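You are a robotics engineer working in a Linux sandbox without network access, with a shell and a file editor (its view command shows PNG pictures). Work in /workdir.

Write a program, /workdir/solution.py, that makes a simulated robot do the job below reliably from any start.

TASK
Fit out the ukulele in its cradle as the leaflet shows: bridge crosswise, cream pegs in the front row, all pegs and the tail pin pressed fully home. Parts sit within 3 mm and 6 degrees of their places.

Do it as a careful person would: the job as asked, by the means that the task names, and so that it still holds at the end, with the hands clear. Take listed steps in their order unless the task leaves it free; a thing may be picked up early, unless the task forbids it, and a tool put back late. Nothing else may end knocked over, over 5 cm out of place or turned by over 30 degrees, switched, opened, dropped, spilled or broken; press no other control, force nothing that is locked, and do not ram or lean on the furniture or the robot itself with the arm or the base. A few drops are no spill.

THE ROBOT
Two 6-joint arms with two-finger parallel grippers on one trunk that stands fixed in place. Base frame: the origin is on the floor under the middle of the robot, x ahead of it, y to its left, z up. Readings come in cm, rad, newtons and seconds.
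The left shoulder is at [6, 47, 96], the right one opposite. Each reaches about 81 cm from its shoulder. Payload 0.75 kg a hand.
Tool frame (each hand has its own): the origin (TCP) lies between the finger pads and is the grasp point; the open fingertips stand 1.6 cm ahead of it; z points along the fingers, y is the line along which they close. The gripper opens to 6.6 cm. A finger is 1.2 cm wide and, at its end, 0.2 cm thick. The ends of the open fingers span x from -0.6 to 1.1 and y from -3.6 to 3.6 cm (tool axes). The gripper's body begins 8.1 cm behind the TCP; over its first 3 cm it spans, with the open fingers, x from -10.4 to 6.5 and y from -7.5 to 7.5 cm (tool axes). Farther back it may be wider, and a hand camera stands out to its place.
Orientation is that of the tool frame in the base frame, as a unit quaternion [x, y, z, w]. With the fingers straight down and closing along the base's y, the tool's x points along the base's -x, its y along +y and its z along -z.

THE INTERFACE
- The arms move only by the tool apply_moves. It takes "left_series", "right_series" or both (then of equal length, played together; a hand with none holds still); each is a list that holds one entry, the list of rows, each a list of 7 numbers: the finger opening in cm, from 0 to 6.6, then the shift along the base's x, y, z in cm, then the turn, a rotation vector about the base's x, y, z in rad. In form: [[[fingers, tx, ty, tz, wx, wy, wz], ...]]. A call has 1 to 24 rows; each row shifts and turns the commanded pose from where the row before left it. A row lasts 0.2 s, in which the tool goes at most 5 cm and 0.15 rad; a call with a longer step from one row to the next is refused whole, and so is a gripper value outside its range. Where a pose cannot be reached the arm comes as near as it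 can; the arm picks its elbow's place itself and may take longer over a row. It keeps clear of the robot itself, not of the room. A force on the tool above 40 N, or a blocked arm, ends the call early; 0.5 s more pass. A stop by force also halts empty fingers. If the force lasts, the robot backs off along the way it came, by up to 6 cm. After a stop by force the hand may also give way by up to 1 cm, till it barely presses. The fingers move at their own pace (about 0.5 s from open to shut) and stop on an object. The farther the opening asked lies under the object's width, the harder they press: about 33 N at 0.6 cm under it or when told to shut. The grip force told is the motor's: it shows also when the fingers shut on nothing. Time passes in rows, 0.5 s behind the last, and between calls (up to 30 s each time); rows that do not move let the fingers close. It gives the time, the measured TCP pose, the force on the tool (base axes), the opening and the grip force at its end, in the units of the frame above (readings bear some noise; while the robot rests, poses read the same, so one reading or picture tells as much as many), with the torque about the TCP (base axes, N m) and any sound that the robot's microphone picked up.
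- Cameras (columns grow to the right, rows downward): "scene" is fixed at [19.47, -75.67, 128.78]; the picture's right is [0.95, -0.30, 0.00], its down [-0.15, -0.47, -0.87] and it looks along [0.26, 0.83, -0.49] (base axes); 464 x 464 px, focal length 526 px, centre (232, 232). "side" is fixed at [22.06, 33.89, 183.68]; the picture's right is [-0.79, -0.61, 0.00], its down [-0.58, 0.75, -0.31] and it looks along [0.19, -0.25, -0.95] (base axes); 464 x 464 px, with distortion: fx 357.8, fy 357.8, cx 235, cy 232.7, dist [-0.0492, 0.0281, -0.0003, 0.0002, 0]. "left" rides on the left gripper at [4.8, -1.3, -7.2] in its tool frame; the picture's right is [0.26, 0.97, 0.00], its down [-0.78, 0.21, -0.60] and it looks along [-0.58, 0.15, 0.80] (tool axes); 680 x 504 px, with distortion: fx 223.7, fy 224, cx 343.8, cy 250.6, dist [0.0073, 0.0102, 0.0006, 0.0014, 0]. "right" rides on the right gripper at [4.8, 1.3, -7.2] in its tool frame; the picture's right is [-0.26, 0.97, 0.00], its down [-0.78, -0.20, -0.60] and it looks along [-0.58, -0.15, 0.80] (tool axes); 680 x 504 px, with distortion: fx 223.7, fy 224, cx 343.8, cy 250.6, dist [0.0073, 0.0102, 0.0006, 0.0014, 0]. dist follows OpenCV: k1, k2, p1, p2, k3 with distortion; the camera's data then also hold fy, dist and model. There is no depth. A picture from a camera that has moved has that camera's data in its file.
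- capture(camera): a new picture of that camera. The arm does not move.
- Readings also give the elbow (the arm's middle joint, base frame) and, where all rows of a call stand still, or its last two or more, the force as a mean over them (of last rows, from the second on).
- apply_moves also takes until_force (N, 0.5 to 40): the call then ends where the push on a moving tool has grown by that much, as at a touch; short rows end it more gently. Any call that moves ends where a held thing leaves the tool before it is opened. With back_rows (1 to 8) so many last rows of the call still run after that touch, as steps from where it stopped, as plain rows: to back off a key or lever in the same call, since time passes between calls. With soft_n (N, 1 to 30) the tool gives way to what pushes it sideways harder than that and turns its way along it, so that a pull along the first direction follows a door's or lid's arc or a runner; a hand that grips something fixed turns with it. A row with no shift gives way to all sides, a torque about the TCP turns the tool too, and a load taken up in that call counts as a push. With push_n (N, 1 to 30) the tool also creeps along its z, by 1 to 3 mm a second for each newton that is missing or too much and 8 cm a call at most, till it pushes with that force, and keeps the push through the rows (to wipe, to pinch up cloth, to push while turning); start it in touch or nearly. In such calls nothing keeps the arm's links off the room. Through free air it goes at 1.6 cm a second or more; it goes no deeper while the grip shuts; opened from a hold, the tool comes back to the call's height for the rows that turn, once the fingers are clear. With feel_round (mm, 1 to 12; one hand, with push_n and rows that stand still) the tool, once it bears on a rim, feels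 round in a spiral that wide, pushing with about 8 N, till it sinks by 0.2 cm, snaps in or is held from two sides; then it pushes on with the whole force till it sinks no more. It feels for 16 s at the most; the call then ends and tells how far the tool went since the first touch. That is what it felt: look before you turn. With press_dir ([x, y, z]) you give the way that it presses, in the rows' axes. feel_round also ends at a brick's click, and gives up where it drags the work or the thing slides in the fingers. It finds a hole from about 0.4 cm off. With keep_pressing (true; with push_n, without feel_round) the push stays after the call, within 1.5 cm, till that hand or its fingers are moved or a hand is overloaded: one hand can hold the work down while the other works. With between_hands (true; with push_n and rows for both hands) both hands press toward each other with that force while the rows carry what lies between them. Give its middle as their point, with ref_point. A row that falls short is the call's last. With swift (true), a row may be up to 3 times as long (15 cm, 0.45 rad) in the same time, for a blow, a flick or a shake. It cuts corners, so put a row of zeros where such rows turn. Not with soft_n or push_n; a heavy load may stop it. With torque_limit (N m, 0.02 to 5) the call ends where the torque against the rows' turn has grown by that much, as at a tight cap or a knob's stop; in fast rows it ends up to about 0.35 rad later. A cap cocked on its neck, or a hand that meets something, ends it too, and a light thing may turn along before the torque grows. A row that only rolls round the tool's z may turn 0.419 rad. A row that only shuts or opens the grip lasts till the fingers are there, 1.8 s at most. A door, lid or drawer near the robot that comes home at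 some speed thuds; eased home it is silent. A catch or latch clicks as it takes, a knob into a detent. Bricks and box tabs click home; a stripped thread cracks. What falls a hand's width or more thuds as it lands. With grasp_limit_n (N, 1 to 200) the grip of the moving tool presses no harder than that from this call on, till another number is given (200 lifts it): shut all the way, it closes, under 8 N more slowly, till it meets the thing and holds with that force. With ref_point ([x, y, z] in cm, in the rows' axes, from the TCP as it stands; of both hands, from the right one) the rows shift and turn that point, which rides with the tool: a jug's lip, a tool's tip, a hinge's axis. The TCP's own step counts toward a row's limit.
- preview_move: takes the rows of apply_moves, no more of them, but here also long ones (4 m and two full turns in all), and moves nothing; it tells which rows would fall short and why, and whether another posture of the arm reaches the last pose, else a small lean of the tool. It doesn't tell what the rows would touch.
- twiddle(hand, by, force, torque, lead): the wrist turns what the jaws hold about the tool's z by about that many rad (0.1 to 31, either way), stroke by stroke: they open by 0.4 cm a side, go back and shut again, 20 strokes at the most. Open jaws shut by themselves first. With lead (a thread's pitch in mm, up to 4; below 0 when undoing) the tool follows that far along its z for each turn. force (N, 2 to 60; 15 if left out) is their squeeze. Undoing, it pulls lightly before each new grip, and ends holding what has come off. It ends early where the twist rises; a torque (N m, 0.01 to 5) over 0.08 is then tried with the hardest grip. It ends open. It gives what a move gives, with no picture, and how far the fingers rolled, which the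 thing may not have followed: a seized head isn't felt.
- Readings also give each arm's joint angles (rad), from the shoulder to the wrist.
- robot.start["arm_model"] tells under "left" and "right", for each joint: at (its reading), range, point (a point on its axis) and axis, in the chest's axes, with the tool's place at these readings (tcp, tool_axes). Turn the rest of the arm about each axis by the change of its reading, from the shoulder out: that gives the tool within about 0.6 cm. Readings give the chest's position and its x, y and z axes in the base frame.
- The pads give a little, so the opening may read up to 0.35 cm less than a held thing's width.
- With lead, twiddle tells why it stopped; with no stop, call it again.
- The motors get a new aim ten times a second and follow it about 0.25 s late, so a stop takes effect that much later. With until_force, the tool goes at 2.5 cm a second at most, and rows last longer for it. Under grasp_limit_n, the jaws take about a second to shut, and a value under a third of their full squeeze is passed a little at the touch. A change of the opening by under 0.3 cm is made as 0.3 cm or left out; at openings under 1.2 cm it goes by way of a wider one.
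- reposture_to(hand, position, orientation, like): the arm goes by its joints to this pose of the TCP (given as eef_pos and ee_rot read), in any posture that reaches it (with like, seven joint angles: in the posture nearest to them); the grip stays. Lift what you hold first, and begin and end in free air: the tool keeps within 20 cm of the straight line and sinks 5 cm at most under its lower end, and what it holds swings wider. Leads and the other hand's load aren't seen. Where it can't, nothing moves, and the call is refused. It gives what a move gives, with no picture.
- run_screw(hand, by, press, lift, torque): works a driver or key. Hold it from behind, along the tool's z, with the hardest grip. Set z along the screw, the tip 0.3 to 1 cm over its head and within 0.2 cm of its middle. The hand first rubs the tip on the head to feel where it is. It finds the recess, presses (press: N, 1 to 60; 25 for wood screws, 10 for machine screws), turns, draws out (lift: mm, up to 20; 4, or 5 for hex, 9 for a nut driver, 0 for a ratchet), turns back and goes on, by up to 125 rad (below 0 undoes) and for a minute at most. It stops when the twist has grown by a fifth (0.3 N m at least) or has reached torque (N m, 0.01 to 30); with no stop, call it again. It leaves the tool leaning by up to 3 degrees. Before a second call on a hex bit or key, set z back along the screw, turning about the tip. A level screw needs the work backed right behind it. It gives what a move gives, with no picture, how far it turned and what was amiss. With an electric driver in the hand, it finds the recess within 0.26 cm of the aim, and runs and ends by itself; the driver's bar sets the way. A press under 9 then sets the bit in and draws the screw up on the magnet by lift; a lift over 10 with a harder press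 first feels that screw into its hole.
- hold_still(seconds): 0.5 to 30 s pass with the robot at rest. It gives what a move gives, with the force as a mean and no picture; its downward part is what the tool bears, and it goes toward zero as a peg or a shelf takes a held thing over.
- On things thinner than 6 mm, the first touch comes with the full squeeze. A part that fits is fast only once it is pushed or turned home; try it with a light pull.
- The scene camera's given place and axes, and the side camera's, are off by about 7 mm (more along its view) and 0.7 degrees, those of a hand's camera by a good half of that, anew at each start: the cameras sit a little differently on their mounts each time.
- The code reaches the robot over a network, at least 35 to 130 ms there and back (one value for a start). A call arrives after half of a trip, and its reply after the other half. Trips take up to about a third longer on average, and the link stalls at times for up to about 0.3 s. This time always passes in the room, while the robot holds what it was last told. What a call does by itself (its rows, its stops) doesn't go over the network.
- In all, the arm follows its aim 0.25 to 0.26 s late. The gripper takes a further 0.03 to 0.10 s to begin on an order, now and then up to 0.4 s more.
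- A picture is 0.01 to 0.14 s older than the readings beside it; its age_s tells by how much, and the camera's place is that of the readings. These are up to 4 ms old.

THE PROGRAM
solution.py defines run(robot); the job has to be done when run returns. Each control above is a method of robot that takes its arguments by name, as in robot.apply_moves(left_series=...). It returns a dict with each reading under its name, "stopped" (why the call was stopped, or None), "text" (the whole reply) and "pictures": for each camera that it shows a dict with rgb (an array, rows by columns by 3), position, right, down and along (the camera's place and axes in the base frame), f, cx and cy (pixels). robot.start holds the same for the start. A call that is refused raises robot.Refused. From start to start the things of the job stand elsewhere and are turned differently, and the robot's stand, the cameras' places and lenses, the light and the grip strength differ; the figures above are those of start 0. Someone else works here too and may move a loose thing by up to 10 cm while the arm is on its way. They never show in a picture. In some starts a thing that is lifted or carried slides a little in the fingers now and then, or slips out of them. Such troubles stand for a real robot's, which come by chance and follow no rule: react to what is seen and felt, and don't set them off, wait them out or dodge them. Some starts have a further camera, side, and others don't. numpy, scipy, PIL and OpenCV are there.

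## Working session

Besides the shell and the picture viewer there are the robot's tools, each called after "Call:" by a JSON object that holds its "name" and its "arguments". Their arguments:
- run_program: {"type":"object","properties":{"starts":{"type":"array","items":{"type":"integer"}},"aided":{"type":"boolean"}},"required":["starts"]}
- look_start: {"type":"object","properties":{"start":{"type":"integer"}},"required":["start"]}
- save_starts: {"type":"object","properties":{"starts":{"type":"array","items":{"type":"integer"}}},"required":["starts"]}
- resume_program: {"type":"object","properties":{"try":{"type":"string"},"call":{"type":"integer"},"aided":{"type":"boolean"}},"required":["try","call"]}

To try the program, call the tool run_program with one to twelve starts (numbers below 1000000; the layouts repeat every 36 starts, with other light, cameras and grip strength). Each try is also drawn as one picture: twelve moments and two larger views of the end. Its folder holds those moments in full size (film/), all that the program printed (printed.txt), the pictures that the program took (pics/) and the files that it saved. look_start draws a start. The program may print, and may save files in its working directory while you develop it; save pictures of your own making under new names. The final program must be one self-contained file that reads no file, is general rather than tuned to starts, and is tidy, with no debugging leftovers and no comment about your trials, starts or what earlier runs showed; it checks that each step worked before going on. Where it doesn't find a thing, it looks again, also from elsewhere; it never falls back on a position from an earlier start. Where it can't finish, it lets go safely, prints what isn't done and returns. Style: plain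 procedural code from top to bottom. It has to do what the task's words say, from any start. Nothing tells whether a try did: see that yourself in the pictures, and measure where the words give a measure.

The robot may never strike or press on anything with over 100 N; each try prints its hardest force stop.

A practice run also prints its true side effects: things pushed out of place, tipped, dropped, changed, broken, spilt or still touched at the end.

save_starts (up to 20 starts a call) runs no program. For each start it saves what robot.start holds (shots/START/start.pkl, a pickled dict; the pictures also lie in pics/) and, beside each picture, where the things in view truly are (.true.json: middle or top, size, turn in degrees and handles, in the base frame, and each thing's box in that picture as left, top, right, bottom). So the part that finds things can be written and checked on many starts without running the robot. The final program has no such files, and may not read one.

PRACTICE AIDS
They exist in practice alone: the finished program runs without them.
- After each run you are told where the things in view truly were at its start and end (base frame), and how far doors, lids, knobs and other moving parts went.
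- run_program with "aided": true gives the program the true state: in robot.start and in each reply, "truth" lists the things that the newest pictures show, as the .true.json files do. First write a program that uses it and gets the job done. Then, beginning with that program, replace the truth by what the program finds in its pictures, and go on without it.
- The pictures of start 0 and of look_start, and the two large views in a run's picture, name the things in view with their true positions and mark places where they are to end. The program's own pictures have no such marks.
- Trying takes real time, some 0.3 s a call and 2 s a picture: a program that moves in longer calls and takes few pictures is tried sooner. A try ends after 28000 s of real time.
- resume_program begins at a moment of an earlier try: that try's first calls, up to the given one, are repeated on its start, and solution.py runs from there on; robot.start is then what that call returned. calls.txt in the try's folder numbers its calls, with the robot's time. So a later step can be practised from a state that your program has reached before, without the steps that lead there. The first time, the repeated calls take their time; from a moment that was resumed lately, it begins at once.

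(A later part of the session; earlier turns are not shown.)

Call:
{"name": "run_program", "arguments": {"starts": [0,29,5,8]}}

```text
start 0: the program ran to its end; ended at 1080 s after 683 calls; force stops 0; side effects: none; picture: runs/018_start0/film.png
truly, at the start (base frame, cm): round soundboard middle [57.1, 50.2, 74.9], turned 24.0 degrees; cream bone saddle middle [44.0, 43.5, 75.4], turned -90.0 degrees; black string nut middle [44.7, 30.6, 74.9], turned -119.0 degrees; dark fretboard middle [46.8, 6.0, 75.2], turned -92.0 degrees; shell medallion middle [38.5, 27.2, 74.7], turned 134.0 degrees; shell medallion middle [40.4, 20.6, 74.7], turned 155.0 degrees; cream tuning peg middle [42.0, -15.5, 76.3], turned -90.0 degrees; cream tuning peg middle [42.0, -20.5, 76.3], turned -90.0 degrees; cream tuning peg middle [42.0, -25.5, 76.3], turned -90.0 degrees; cream tuning peg middle [42.0, -30.5, 76.3], turned -90.0 degrees; black tuning peg middle [47.5, -15.5, 76.3], turned -90.0 degrees; black tuning peg middle [47.5, -20.5, 76.3], turned -90.0 degrees; black tuning peg middle [47.5, -25.5, 76.3], turned -90.0 degrees; black tuning peg middle [47.5, -30.5, 76.3], turned -90.0 degrees; brass tail pin middle [44.7, -35.5, 76.0], turned -90.0 degrees
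truly, at the end (base frame, cm): round soundboard middle [61.2, 22.5, 78.1], turned 92.0 degrees; cream bone saddle middle [61.3, 22.5, 79.2], turned -88.0 degrees; black string nut middle [60.9, -9.4, 78.1], turned 90.0 degrees; dark fretboard middle [61.0, 1.4, 78.2], turned -90.0 degrees; shell medallion middle [58.4, 14.0, 77.9], turned 55.0 degrees; shell medallion middle [63.8, 13.9, 77.9], turned 91.0 degrees; cream tuning peg middle [58.6, -13.0, 78.4], turned -149.0 degrees; cream tuning peg middle [58.6, -16.0, 78.4], turned -44.0 degrees; cream tuning peg middle [58.5, -19.0, 78.3], turned -150.0 degrees; cream tuning peg middle [58.4, -22.0, 78.4], turned 0.0 degrees; black tuning peg middle [63.2, -13.1, 78.4], turned -46.0 degrees; black tuning peg middle [63.1, -16.1, 78.4], turned -29.0 degrees; black tuning peg middle [63.1, -19.1, 78.4], turned -120.0 degrees; black tuning peg middle [63.1, -22.1, 78.4], turned -150.0 degrees; brass tail pin middle [61.2, 30.8, 78.0], turned -63.0 degrees
The ukulele is fitted out.
163 looks 683 calls 1080 s; wall 1293

start 29: the program ran to its end; ended at 1047 s after 649 calls; force stops 1, the hardest at 40 N; side effects: none; picture: runs/018_start29/film.png
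truly, at the start (base frame, cm): round soundboard middle [53.1, 33.7, 74.9], turned 129.0 degrees; cream bone saddle middle [39.0, 33.5, 75.4], turned -90.0 degrees; black string nut middle [44.4, 43.9, 74.9], turned 81.0 degrees; dark fretboard middle [39.5, -10.0, 75.2], turned -87.0 degrees; shell medallion middle [33.7, 4.9, 74.7], turned -111.0 degrees; shell medallion middle [36.1, 20.0, 74.7], turned 68.0 degrees; cream tuning peg middle [37.0, -25.5, 76.3], turned -90.0 degrees; cream tuning peg middle [37.0, -30.5, 76.3], turned -90.0 degrees; cream tuning peg middle [37.0, -35.5, 76.3], turned -90.0 degrees; cream tuning peg middle [37.0, -40.5, 76.3], turned -90.0 degrees; black tuning peg middle [42.5, -25.5, 76.3], turned -90.0 degrees; black tuning peg middle [42.5, -30.5, 76.3], turned -90.0 degrees; black tuning peg middle [42.5, -35.5, 76.3], turned -90.0 degrees; black tuning peg middle [42.5, -40.5, 76.3], turned -90.0 degrees; brass tail pin middle [39.7, -45.5, 76.0], turned -90.0 degrees; ukulele body middle [56.0, -5.7, 76.9], turned -90.0 degrees
truly, at the end (base frame, cm): round soundboard middle [56.2, 12.4, 78.1], turned 90.0 degrees; cream bone saddle middle [56.2, 12.3, 79.2], turned -90.0 degrees; black string nut middle [55.9, -19.4, 78.4], turned -91.0 degrees; dark fretboard middle [56.0, -8.6, 78.2], turned -90.0 degrees; shell medallion middle [53.4, 3.9, 77.9], turned -150.0 degrees; shell medallion middle [58.8, 3.8, 77.9], turned 148.0 degrees; cream tuning peg middle [53.6, -23.1, 78.4], turned -90.0 degrees; cream tuning peg middle [53.5, -26.1, 78.4], turned 0.0 degrees; cream tuning peg middle [53.5, -29.1, 78.4], turned 14.0 degrees; cream tuning peg middle [53.5, -32.0, 78.4], turned -165.0 degrees; black tuning peg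 middle [58.2, -23.1, 78.4], turned -92.0 degrees; black tuning peg middle [58.1, -26.1, 78.4], turned 178.0 degrees; black tuning peg middle [58.1, -29.1, 78.4], turned -92.0 degrees; black tuning peg middle [58.1, -32.1, 78.4], turned -48.0 degrees; brass tail pin middle [56.2, 20.7, 78.0], turned 43.0 degrees
The ukulele is fitted out.
161 looks 649 calls 1047 s; wall 1223

start 5: the program ran to its end; ended at 1057 s after 686 calls; force stops 0; side effects: none; picture: runs/018_start5/film.png
truly, at the start (base frame, cm): round soundboard middle [54.9, 35.9, 74.9], turned -77.0 degrees; cream bone saddle middle [39.0, 28.5, 75.4], turned -90.0 degrees; black string nut middle [45.0, 32.2, 74.9], turned 78.0 degrees; dark fretboard middle [40.5, -12.9, 75.0], turned -100.0 degrees; shell medallion middle [34.4, 17.2, 74.7], turned 146.0 degrees; shell medallion middle [42.8, 4.0, 74.7], turned 73.0 degrees; cream tuning peg middle [37.0, -30.5, 76.3], turned -90.0 degrees; cream tuning peg middle [37.0, -35.5, 76.3], turned -90.0 degrees; cream tuning peg middle [37.0, -40.5, 76.3], turned -90.0 degrees; cream tuning peg middle [37.0, -45.5, 76.3], turned -90.0 degrees; black tuning peg middle [42.5, -30.5, 76.3], turned -90.0 degrees; black tuning peg middle [42.5, -35.5, 76.3], turned -90.0 degrees; black tuning peg middle [42.5, -40.5, 76.3], turned -90.0 degrees; black tuning peg middle [42.5, -45.5, 76.3], turned -90.0 degrees; brass tail pin middle [39.7, -50.5, 76.0], turned -90.0 degrees; ukulele body middle [56.0, -10.7, 76.9], turned -90.0 degrees
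truly, at the end (base frame, cm): round soundboard middle [56.1, 7.3, 78.1], turned -90.0 degrees; cream bone saddle middle [56.1, 7.3, 79.2], turned 90.0 degrees; black string nut middle [55.9, -24.4, 78.1], turned -90.0 degrees; dark fretboard middle [56.0, -13.7, 78.2], turned -90.0 degrees; shell medallion middle [53.4, -1.1, 77.9], turned -137.0 degrees; shell medallion middle [58.8, -1.1, 77.9], turned 105.0 degrees; cream tuning peg middle [53.6, -28.1, 78.4], turned 134.0 degrees; cream tuning peg middle [53.6, -31.1, 78.4], turned 1.0 degrees; cream tuning peg middle [53.6, -34.1, 78.4], turned -134.0 degrees; cream tuning peg middle [53.6, -37.0, 78.4], turned 135.0 degrees; black tuning peg middle [58.2, -28.1, 78.4], turned 148.0 degrees; black tuning peg middle [58.2, -31.1, 78.4], turned 0.0 degrees; black tuning peg middle [58.2, -34.1, 78.5], turned 15.0 degrees; black tuning peg middle [58.1, -37.1, 78.4], turned -121.0 degrees; brass tail pin middle [56.1, 15.7, 78.0], turned -78.0 degrees
The ukulele is fitted out.
155 looks 686 calls 1057 s; wall 1227

start 8: the program ran to its end; ended at 1249 s after 846 calls; force stops 4, the hardest at 40 N; side effects: none; picture: runs/018_start8/film.png
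truly, at the start (base frame, cm): round soundboard middle [63.6, 47.3, 74.9], turned 161.0 degrees; cream bone saddle middle [44.0, 43.5, 75.4], turned -90.0 degrees; black string nut middle [40.6, 26.9, 74.9], turned 179.0 degrees; dark fretboard middle [44.1, -0.6, 75.2], turned -82.0 degrees; shell medallion middle [37.3, 40.3, 74.7], turned 129.0 degrees; shell medallion middle [46.2, 23.5, 74.7], turned -115.0 degrees; cream tuning peg middle [42.0, -15.5, 76.3], turned -90.0 degrees; cream tuning peg middle [42.0, -20.5, 76.3], turned -90.0 degrees; cream tuning peg middle [42.0, -25.5, 76.3], turned -90.0 degrees; cream tuning peg middle [42.0, -30.5, 76.3], turned -90.0 degrees; black tuning peg middle [47.5, -15.5, 76.3], turned -90.0 degrees; black tuning peg middle [47.5, -20.5, 76.3], turned -90.0 degrees; black tuning peg middle [47.5, -25.5, 76.3], turned -90.0 degrees; black tuning peg middle [47.5, -30.5, 76.3], turned -90.0 degrees; brass tail pin middle [44.8, -35.5, 76.0], turned -90.0 degrees
truly, at the end (base frame, cm): round soundboard middle [61.0, 22.5, 78.1], turned 91.0 degrees; cream bone saddle middle [61.1, 22.5, 79.2], turned -89.0 degrees; black string nut middle [61.0, -9.3, 78.1], turned 90.0 degrees; dark fretboard middle [61.0, 1.4, 78.2], turned -90.0 degrees; shell medallion middle [58.3, 14.0, 77.9], turned 44.0 degrees; shell medallion middle [63.7, 14.0, 77.9], turned -60.0 degrees; cream tuning peg middle [58.6, -13.0, 78.5], turned -150.0 degrees; cream tuning peg middle [58.6, -16.0, 78.4], turned -119.0 degrees; cream tuning peg middle [58.6, -19.0, 78.3], turned -151.0 degrees; cream tuning peg middle [58.6, -22.0, 78.4], turned -15.0 degrees; black tuning peg middle [63.2, -13.0, 78.4], turned -164.0 degrees; black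 tuning peg middle [63.2, -16.0, 78.4], turned -30.0 degrees; black tuning peg middle [63.2, -19.0, 78.4], turned -135.0 degrees; black tuning peg middle [63.2, -22.0, 78.4], turned -120.0 degrees; brass tail pin middle [61.0, 30.8, 78.0], turned -65.0 degrees
The ukulele is fitted out.
199 looks 846 calls 1248 s; wall 1441
```

```bash
cd /workdir; for s in 0 29 5 8; do python3 sm.py 018_start$s; done; cat lg.sh; cat sm.py
```

```text
#!/bin/bash
# lg.sh RUNDIR FROM TO [pattern]
awk -v a=${2:--1} -v b=${3:-9999} '$1>=a && $1<=b' /workdir/runs/$1/log.txt | grep -E "${4:-.}" | sed -E 's/, / /g; s/-0\.0([] ])/0\1/g; s/ 0\.0([] ])/ 0\1/g; s/apply_moves //; s/see_held/H/; s/see_standing/S/' | cut -c1-${W:-170}
import sys,glob,re
for d in sorted(glob.glob('runs/%03d_start*'%int(sys.argv[1]))):
    out=[];n=dict(t=0,p=0,f=0,r=0,k=0,s=0); ev=[]; first=0
    for l in open(d+'/log.txt'):
        w=l.split()
        if w[1]=='line_up': n['t']+=1
        elif w[1]=='press': n['p']+=1
        elif w[1]=='find': n['f']+=1
        elif w[1]=='set_down': n['r']+=1
        elif w[1]=='pick': n['k']+=1
        elif w[1]=='call':
            if 'stopped' in l: n['s']+=1
            ev+=re.findall('thud|pop|slip|left the',l)[:1]
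        elif w[1]=='fit_part':
            m=re.search(r'===== (.*) (True|False)',l); nm=m[1][:3]+(m[1][-1] if m[1][-1].isdigit() else '')
            odd=''.join(f'{k}{v}' for k,v in n.items() if v>(1 if k in 'tk' else 0))
            if odd or ev or m[2]=='False': out.append(f"{nm}@{first}{'' if m[2]=='True' else ' FAIL'} {odd} {','.join(ev)}".strip())
            n=dict.fromkeys(n,0); ev=[]; first=int(w[0])+1
    print(d[5:],'; '.join(out), ('| open @%d '%first+''.join(f'{k}{v}' for k,v in n.items() if v)) if any(n.values()) else '')Traceback (most recent call last):
  File "/workdir/sm.py", line 2, in <module>
    for d in sorted(glob.glob('runs/%03d_start*'%int(sys.argv[1]))):
                                                 ~~~^^^^^^^^^^^^^
ValueError: invalid literal for int() with base 10: '018_start0'
Traceback (most recent call last):
  File "/workdir/sm.py", line 2, in <module>
    for d in sorted(glob.glob('runs/%03d_start*'%int(sys.argv[1]))):
                                                 ~~~^^^^^^^^^^^^^
ValueError: invalid literal for int() with base 10: '018_start29'
Traceback (most recent call last):
  File "/workdir/sm.py", line 2, in <module>
    for d in sorted(glob.glob('runs/%03d_start*'%int(sys.argv[1]))):
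                                                 ~~~^^^^^^^^^^^^^
ValueError: invalid literal for int() with base 10: '018_start5'
Traceback (most recent call last):
  File "/workdir/sm.py", line 2, in <module>
    for d in sorted(glob.glob('runs/%03d_start*'%int(sys.argv[1]))):
                                                 ~~~^^^^^^^^^^^^^
ValueError: invalid literal for int() with base 10: '018_start8'
```

View /workdir/runs/018_start29/film.png

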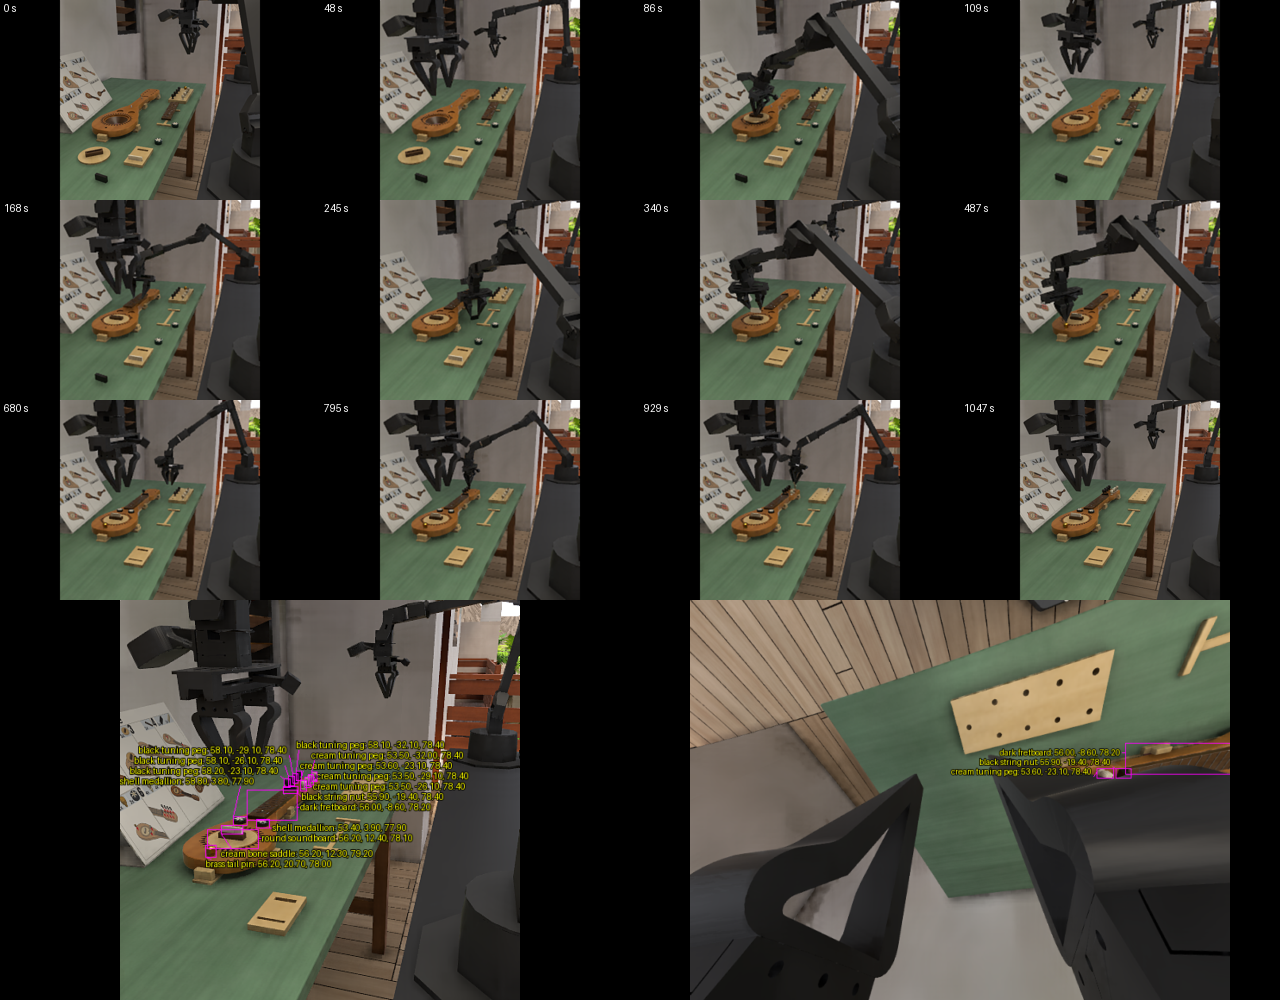

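```bash
cd /workdir && python3 sm.py 18; grep -n "fit_part" runs/018_start29/log.txt | cut -c1-100 | head -5; grep inspect runs/018_start*/log.txt | cut -c10-140 | grep -v peg
```

```text
018_start0 nut@22 r1k2; sad@36 t2f1k2; tai@48 p1r1k2; bla4@105 p3; cre3@138 p1; cre4@149 p1f1k2s1 left the 
018_start29 fre@15 f1k2s1 left the; nut@26 r1k2; tai@48 p2r1k2; med2@76 p1s1; cre2@125 p1; cre3@136 p2; cre4@150 p1 
018_start5 nut@21 r1k2; sad@35 t2; tai@44 p1r1k2; med2@69 t2; cre1@110 p1; cre2@121 p1; cre3@132 p1; cre4@143 p1 
018_start8 fre@13 t2f1k2s1; nut@33 t5r1k2s1; sad@58 s1; tai@66 p2r1k3; med2@95 f1k2; bla1@105 p3; bla3@130 p1; bla4@141 p1; cre1@152 p3; cre3@177 p1; cre4@188 p1s1 
25:14 fit_part ===== soundboard True 32 calls; now 53 t 102.7 cpu 19.97 wall 111.91
59:25 fit_part ===== fretboard True 49 calls; now 102 t 186.7 cpu 29.52 wall 199.67
93:39 fit_part ===== nut True 61 calls; now 163 t 299.3 cpu 40.6 wall 313.5
115:47 fit_part ===== saddle True 38 calls; now 201 t 360.3 cpu 44.22 wall 380.99
153:68 fit_part ===== tail pin True 86 calls; now 287 t 510.4 cpu 58.56 wall 538.6
start0/log.txt:12 inspect soundboard True proud 0.08 +0.00 +0.02 h -0.58 -0.52 r +0.3 -0.1 +1.1 uku 0.93/976 sou 0.86/292
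start0/log.txt:21 inspect fretboard True proud 0.14 -0.00 +0.02 h -0.80 -0.76 r +0.5 +0.9 -0.4 uku 0.67/167 fre 0.56/133 fre 0.58/1
start0/log.txt:35 inspect nut True proud 0.03 -0.00 +0.01 h -0.58 -0.57 r -0.6 -0.2 +0.1 uku 0.96/403 nut 0.88/37
start0/log.txt:47 inspect saddle True proud 0.19 -0.00 +0.00 h -0.51 -0.41 r +0.1 -1.2 +0.3 uku 0.95/888 sou 0.80/235 sad 0.81/38
start0/log.txt:62 inspect tail pin True proud 0.12 +0.00 +0.01 h -1.24 -1.23 r -0.7 -0.3 +0.0 uku 0.83/390 tai 0.85/79
start0/log.txt:65 inspect tail pin True proud 0.06 -0.00 -0.00 h -1.30 -1.29 r +0.1 -0.9 -0.0 uku 0.89/759 tai 0.77/69 tai 0.78/70
start0/log.txt:72 inspect medallion 1 True proud 0.2 -0.00 -0.02 h -0.44 -0.40 r +0.2 -0.9 +0.0 uku 0.88/512 med 0.93/116
start0/log.txt:79 inspect medallion 2 True proud 0.18 -0.01 +0.01 h -0.49 -0.42 r -0.1 -1.5 +0.0 uku 0.93/809 med 0.96/118
start29/log.txt:14 inspect soundboard True proud 0.1 +0.02 -0.06 h -0.52 -0.50 r +0.1 -0.1 +0.5 uku 0.97/893 sou 0.88/316
start29/log.txt:25 inspect fretboard True proud 0.13 +0.00 -0.00 h -0.84 -0.77 r +0.6 +1.3 -0.1 uku 0.66/105 fre 0.80/596 fre 0.82/
start29/log.txt:39 inspect nut True proud 0.22 -0.01 -0.01 h -0.48 -0.38 r +0.9 +1.3 +0.4 uku 0.98/439 nut 0.89/31
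start29/log.txt:47 inspect saddle True proud 0.01 +0.03 +0.00 h -0.62 -0.59 r -0.0 +0.3 -0.2 uku 0.92/730 sou 0.80/251 sad 1.00/56
start29/log.txt:62 inspect tail pin True proud 0.1 -0.00 +0.00 h -1.26 -1.25 r -0.3 -0.4 -0.0 uku 0.85/403 tai 0.82/78
start29/log.txt:65 inspect tail pin True proud 0.16 -0.00 +0.00 h -1.19 -1.19 r -0.5 -0.5 -0.0 uku 0.86/586 tai 0.73/63 tai 0.70/61
start29/log.txt:68 inspect tail pin True proud 0.07 -0.00 +0.00 h -1.29 -1.28 r -0.3 -1.1 +0.0 uku 0.86/589 tai 0.70/61 tai 0.67/59
start29/log.txt:75 inspect medallion 1 True proud 0.22 -0.00 -0.02 h -0.45 -0.38 r +0.4 -1.3 +0.0 uku 0.90/621 med 0.93/123
start29/log.txt:82 inspect medallion 2 True proud 0.25 -0.01 -0.02 h -0.43 -0.35 r +1.0 -1.5 +0.0 uku 0.95/505 med 0.97/128
start29/log.txt:85 inspect medallion 2 True proud 0.19 -0.01 -0.01 h -0.49 -0.41 r +0.8 -1.4 +0.0 uku 0.95/500 med 0.96/130
start5/log.txt:12 inspect soundboard True proud 0.06 -0.00 -0.08 h -0.60 -0.54 r +0.1 +0.4 +0.0 uku 0.96/839 sou 0.86/307
start5/log.txt:20 inspect fretboard True proud 0.12 -0.00 +0.01 h -0.79 -0.78 r +0.2 +0.2 +0.2 uku 0.60/136 fre 0.83/826
start5/log.txt:34 inspect nut True proud 0.01 -0.01 -0.00 h -0.59 -0.59 r -0.1 -0.0 +0.0 uku 0.98/443 nut 0.97/37
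start5/log.txt:43 inspect saddle True proud 0.19 -0.01 +0.02 h -0.59 -0.41 r +0.5 -2.3 -0.0 uku 0.96/804 sou 0.87/294 sad 0.89/51
start5/log.txt:58 inspect tail pin True proud 0.1 -0.00 +0.00 h -1.26 -1.25 r -0.5 -0.5 +0.0 uku 0.85/370 tai 0.85/79
start5/log.txt:61 inspect tail pin True proud 0.06 -0.01 +0.00 h -1.30 -1.29 r -0.3 -1.1 -0.0 uku 0.91/657 tai 0.70/65 tai 0.73/69
start5/log.txt:68 inspect medallion 1 True proud 0.15 -0.01 -0.03 h -0.49 -0.45 r +0.6 -0.7 -0.0 uku 0.81/769 med 0.89/110
start5/log.txt:77 inspect medallion 2 True proud 0.13 -0.01 -0.00 h -0.52 -0.47 r +0.3 -1.0 +0.0 uku 0.94/498 med 0.93/127
start8/log.txt:12 inspect soundboard True proud 0.08 +0.04 -0.02 h -0.58 -0.52 r +0.3 +0.0 -0.0 uku 0.95/854 sou 0.91/318
start8/log.txt:30 inspect fretboard False proud 0.2 -0.00 +0.00 h -0.70 -0.70 r +0.0 -0.0 -0.0 uku 0.85/309 fre 0.49/140 fre 0.53/1
start8/log.txt:31 inspect fretboard False proud 0.2 -0.00 +0.00 h -0.70 -0.70 r -0.0 +0.0 -0.0 uku 0.75/551 fre 0.54/381 fre 0.55/3
start8/log.txt:32 inspect fretboard True proud 0.1 -0.01 +0.00 h -0.82 -0.80 r -1.5 +2.0 -0.0 uku 0.89/139 fre 0.59/305 fre 0.59/30
start8/log.txt:57 inspect nut True proud 0.07 -0.00 +0.01 h -0.56 -0.53 r -0.9 +0.2 +0.1 uku 0.99/348 nut 0.89/40
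start8/log.txt:65 inspect saddle True proud 0.06 -0.00 -0.00 h -0.66 -0.54 r -0.1 -1.5 +0.6 uku 0.93/759 sou 0.75/240 sad 1.00/44
start8/log.txt:81 inspect tail pin True proud 0.12 +0.00 +0.01 h -1.24 -1.23 r -1.0 -0.2 +0.0 uku 0.85/414 tai 0.85/79
start8/log.txt:84 inspect tail pin True proud 0.2 +0.00 +0.00 h -1.15 -1.15 r +0.4 -0.4 +0.0 uku 0.91/680 tai 0.92/86
start8/log.txt:87 inspect tail pin True proud 0.1 -0.00 +0.00 h -1.26 -1.25 r +0.3 -1.1 -0.0 uku 0.90/714 tai 0.79/72 tai 0.85/77
start8/log.txt:94 inspect medallion 1 True proud 0.23 -0.01 -0.02 h -0.44 -0.37 r +0.2 -1.4 -0.0 uku 0.97/681 med 0.94/122
start8/log.txt:104 inspect medallion 2 True proud 0.22 -0.00 -0.02 h -0.45 -0.38 r +1.1 -0.9 -0.0 uku 0.97/629 med 0.92/113
```

```bash
cd /workdir && W=150 ./lg.sh 018_start29 15 39
```

```text
15 S True [39.4 -10.19 74.78] uku 0.85/191 fre 0.85/646 fre 0.85/646
16 S True [39.4 -10.19 74.77] uku 0.49/63 fre 0.75/662 fre 0.75/662
16 call 64 {'stopped': 'stopped in row 8 (right hand): the held thing left the tool; the commanded pose is now the measured one' 'stopped in row 8 (ri
16 H -13.80 +8.84 h -1.44 -0.94 r -1.4 +1.8 +2.8 F [-7 -4 -1] w 0 [-1.24 0 2.75] 
16 pick fretboard False right cost 0.46 w 4.2 tilt 24.92 False
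17 find fretboard True [39.99 -10.59 74.79] 1.88
18 S True [39.99 -10.58 74.76] uku 0.86/198 fre 0.83/536 fre 0.83/536
19 S True [39.99 -10.58 74.76] uku 0.57/82 fre 0.78/661 fre 0.78/661
20 H -13.70 +8.32 h -1.45 -0.94 r -0.8 +2.6 +3.3 F [-1 0 -10] w 4.1 [-1.29 0.01 2.75] uku 0.70/105 fre 0.73/701 fre 0.74/690
20 pick fretboard True right cost 0.45 w 4.2 tilt 24.95 False
21 H -3.44 +2.92 h +1.25 +1.37 r -0.4 +0.4 -0.4 F [-18 -10 2] w 4.1 [-1.28 0.01 2.76] uku 0.90/253 fre 0.78/707 fre 0.79/712
22 H +0.00 +0.12 h +1.89 +1.95 r +0.4 +0.1 +0.0 F [-25 -11 0] w 4.1 [-1.28 0.01 2.76] uku 0.76/44 fre 0.76/689 fre 0.77/695
23 H +0.20 -0.08 h +0.61 +0.63 r 0 +0.1 +0.0 F [-22 -12 3] w 4.1 [-1.29 0.01 2.76] uku 0.53/90 fre 0.76/712 fre 0.76/717
23 line_up 2 +0.20 -0.08 h +0.61 +0.63 r 0 +0.1 +0.0
23 sink 0.3 +0.26 -0.08 h +0.15 +0.18 r -0.2 0 +0.1 [-9 -5 3]
23 sink 0.2 +0.21 -0.08 h +0.01 +0.04 r -0.1 +0.1 +0.1 [4 2 4]
23 sink 0.2 +0.19 -0.06 h +0.00 +0.04 r +0.0 +0.3 -0.2 [-7 -3 5]
23 sink 0.35 +0.05 -0.04 h -0.09 -0.02 r +0.2 +0.8 -0.3 [8 5 5]
23 sink 0.2 +0.05 -0.02 h -0.11 -0.04 r +0.2 +0.8 -0.3 [8 5 5]
23 sink 0.35 -0.11 +0.10 h -0.14 -0.04 r +0.2 +1.0 +0.2 [-20 -9 3]
23 sink 0.4 -0.10 +0.11 h -0.14 -0.04 r +0.2 +1.0 +0.3 [-2 -1 5]
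23 sink 0.4 -0.10 +0.12 h -0.25 -0.17 r +0.3 +1.0 +0.3 [-18 -8 5]
23 sink 0.2 -0.08 +0.08 h -0.45 -0.34 r +0.2 +1.1 +0.3 [0 0 4]
23 sink 0.2 -0.05 +0.07 h -0.66 -0.56 r +0.2 +0.9 +0.5 [-3 0 4]
24 H -0.01 +0.09 h -0.62 -0.51 r +0.9 +0.3 +0.5 F [-3 0 4] w 4.1 [-1.3 0.01 2.74] uku 0.42/31 fre 0.76/702 fre 0.75/699
24 enter ----- fretboard True 13
24 sink 0.25 -0.06 +0.06 h -0.75 -0.67 r +0.8 +0.4 +0.4 [-3 0 6]
24 sink 0.25 -0.03 +0.05 h -0.91 -0.82 r +0.7 +0.3 +0.3 [14 8 6]
24 sink 0.25 -0.03 +0.06 h -0.92 -0.82 r +0.8 +0.3 +0.2 [-6 0 6]
24 sink 0.4 -0.02 +0.05 h -0.92 -0.82 r +0.8 +0.3 +0.2 [13 8 8]
24 sink 0.55 -0.02 +0.06 h -0.92 -0.81 r +0.9 +0.3 +0.2 [-17 -8 7]
24 push_in 5 -0.02 +0.06 h -0.92 -0.81 r +0.9 +0.3 +0.2
25 inspect fretboard True proud 0.13 +0.00 -0.00 h -0.84 -0.77 r +0.6 +1.3 -0.1 uku 0.66/105 fre 0.80/596 fre 0.82/650
25 fit_part ===== fretboard True 49 calls; now 102 t 186.7 cpu 29.52 wall 199.67
27 S True [44.45 43.74 74.07] uku 0.00/0 nut 0.96/69 nut 0.96/69
28 S True [44.45 43.74 74.07] uku 0.00/0 nut 1.00/88 nut 1.00/88
29 H -11.46 +63.41 h -0.91 -0.86 r +2.3 -0.4 -8.8 F [-2 1 -10] w 3.48 [0.52 0 2.71] uku 0.00/0 nut 0.97/75
29 pick nut True left cost 1.44 w 3.6 tilt 10.0 True
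30 H -12.19 +19.98 h -1.83 -1.73 r +1.9 -0.6 +45.3 F [-20 25 1] w 3.48 [0.58 0 2.76] uku 0.86/219 nut 0.96/76
31 H -11.86 +19.55 h -3.01 -2.99 r +0.1 -0.2 +45.5 F [0 1 4] w 3.48 [0.57 0 2.77] uku 0.72/200 nut 0.97/77
31 sink 0.25 -11.99 +19.47 h -3.20 -3.19 r -0.2 0 +44.7 [5 -9 3]
31 sink 0.25 -12.09 +19.61 h -3.52 -3.52 r +0.1 -0.1 +44.6 [-16 21 3]
31 sink 0.25 -12.08 +19.60 h -3.52 -3.52 r +0.1 0 +44.6 [-11 14 3]
31 sink 0.4 -12.11 +19.68 h -3.64 -3.62 r +0.5 +0.3 +44.6 [-20 24 3]
31 sink 0.4 -12.03 +19.59 h -3.66 -3.65 r +0.2 +0.2 +44.6 [-1 0 7]
31 sink 0.55 -12.03 +19.59 h -3.66 -3.65 r +0.3 +0.2 +44.6 [-18 22 6]
32 set_down True [44.0 0 74.07] [44.02 0.04 74.18] 0.96 uku 0.85/341 nut 1.00/75 nut 1.00/75
33 S True [44.03 0.02 74.03] uku 0.61/146 nut 0.79/55 nut 0.79/55
34 S True [44.03 0.02 74.04] nut 0.08/2 nut 0.48/14 nut 0.59/47
35 H -11.76 +19.45 h -0.78 -0.72 r -2.1 -1.4 +44.7 F [0 -1 -8] w 0.68 [0.72 0 2.9] uku 0.64/96 nut 0.66/35 nut 0.64/34
35 pick nut True right cost 0.61 w 0.8 tilt 10.92 False
36 H +0.15 +0.07 h +1.82 +2.12 r -3.4 +4.0 +0.4 F [3 3 5] w 0.68 [0.71 0.01 2.9] uku 0.99/481 nut 0.91/48
37 H -0.11 -0.08 h +0.68 +0.99 r -3.9 +4.0 +0.3 F [0 0 4] w 0.68 [0.72 0.01 2.9] uku 0.98/445 nut 0.72/38 nut 0.74/39
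37 line_up 2 -0.11 -0.08 h +0.68 +0.99 r -3.9 +4.0 +0.3
37 sink 0.34 -0.49 -0.17 h +0.10 +0.45 r -4.6 +4.5 +0.2 [-12 -10 1]
37 sink 0.2 -0.61 -0.09 h -0.30 +0.07 r -4.8 +4.8 +0.3 [-12 -7 4]
37 sink 0.2 -0.54 -0.05 h -0.30 +0.05 r -4.6 +4.6 -0.2 [-8 -4 7]
37 sink 0.1 -0.42 +0.00 h -0.34 -0.00 r -4.6 +4.4 -0.1 [-20 -14 6]
37 sink 0.2 -0.33 +0.01 h -0.40 -0.07 r -4.6 +4.4 -0.1 [-13 -9 8]
37 sink 0.2 -0.32 +0.02 h -0.42 -0.07 r -4.5 +4.4 0 [-14 -7 9]
37 sink 0.1 -0.18 +0.02 h -0.53 -0.21 r -4.2 +4.1 0 [2 1 9]
37 sink 0.2 -0.17 +0.01 h -0.53 -0.21 r -4.2 +4.1 0 [-14 -9 9]
37 sink 0.1 -0.10 +0.00 h -0.53 -0.22 r -4.2 +3.9 0 [-1 -1 14]
38 H -0.20 -0.05 h -0.71 -0.06 r -5.3 +9.2 +0.3 F [-1 -1 14] w 0.68 [0.82 -0.07 2.92] uku 0.97/436 nut 0.37/10 nut 1.00/34
38 enter ----- nut True 12
38 push_in 0 -0.20 -0.05 h -0.71 -0.06 r -5.3 +9.2 +0.3
39 inspect nut True proud 0.22 -0.01 -0.01 h -0.48 -0.38 r +0.9 +1.3 +0.4 uku 0.98/439 nut 0.89/31
39 fit_part ===== nut True 61 calls; now 163 t 299.3 cpu 40.6 wall 313.5
```

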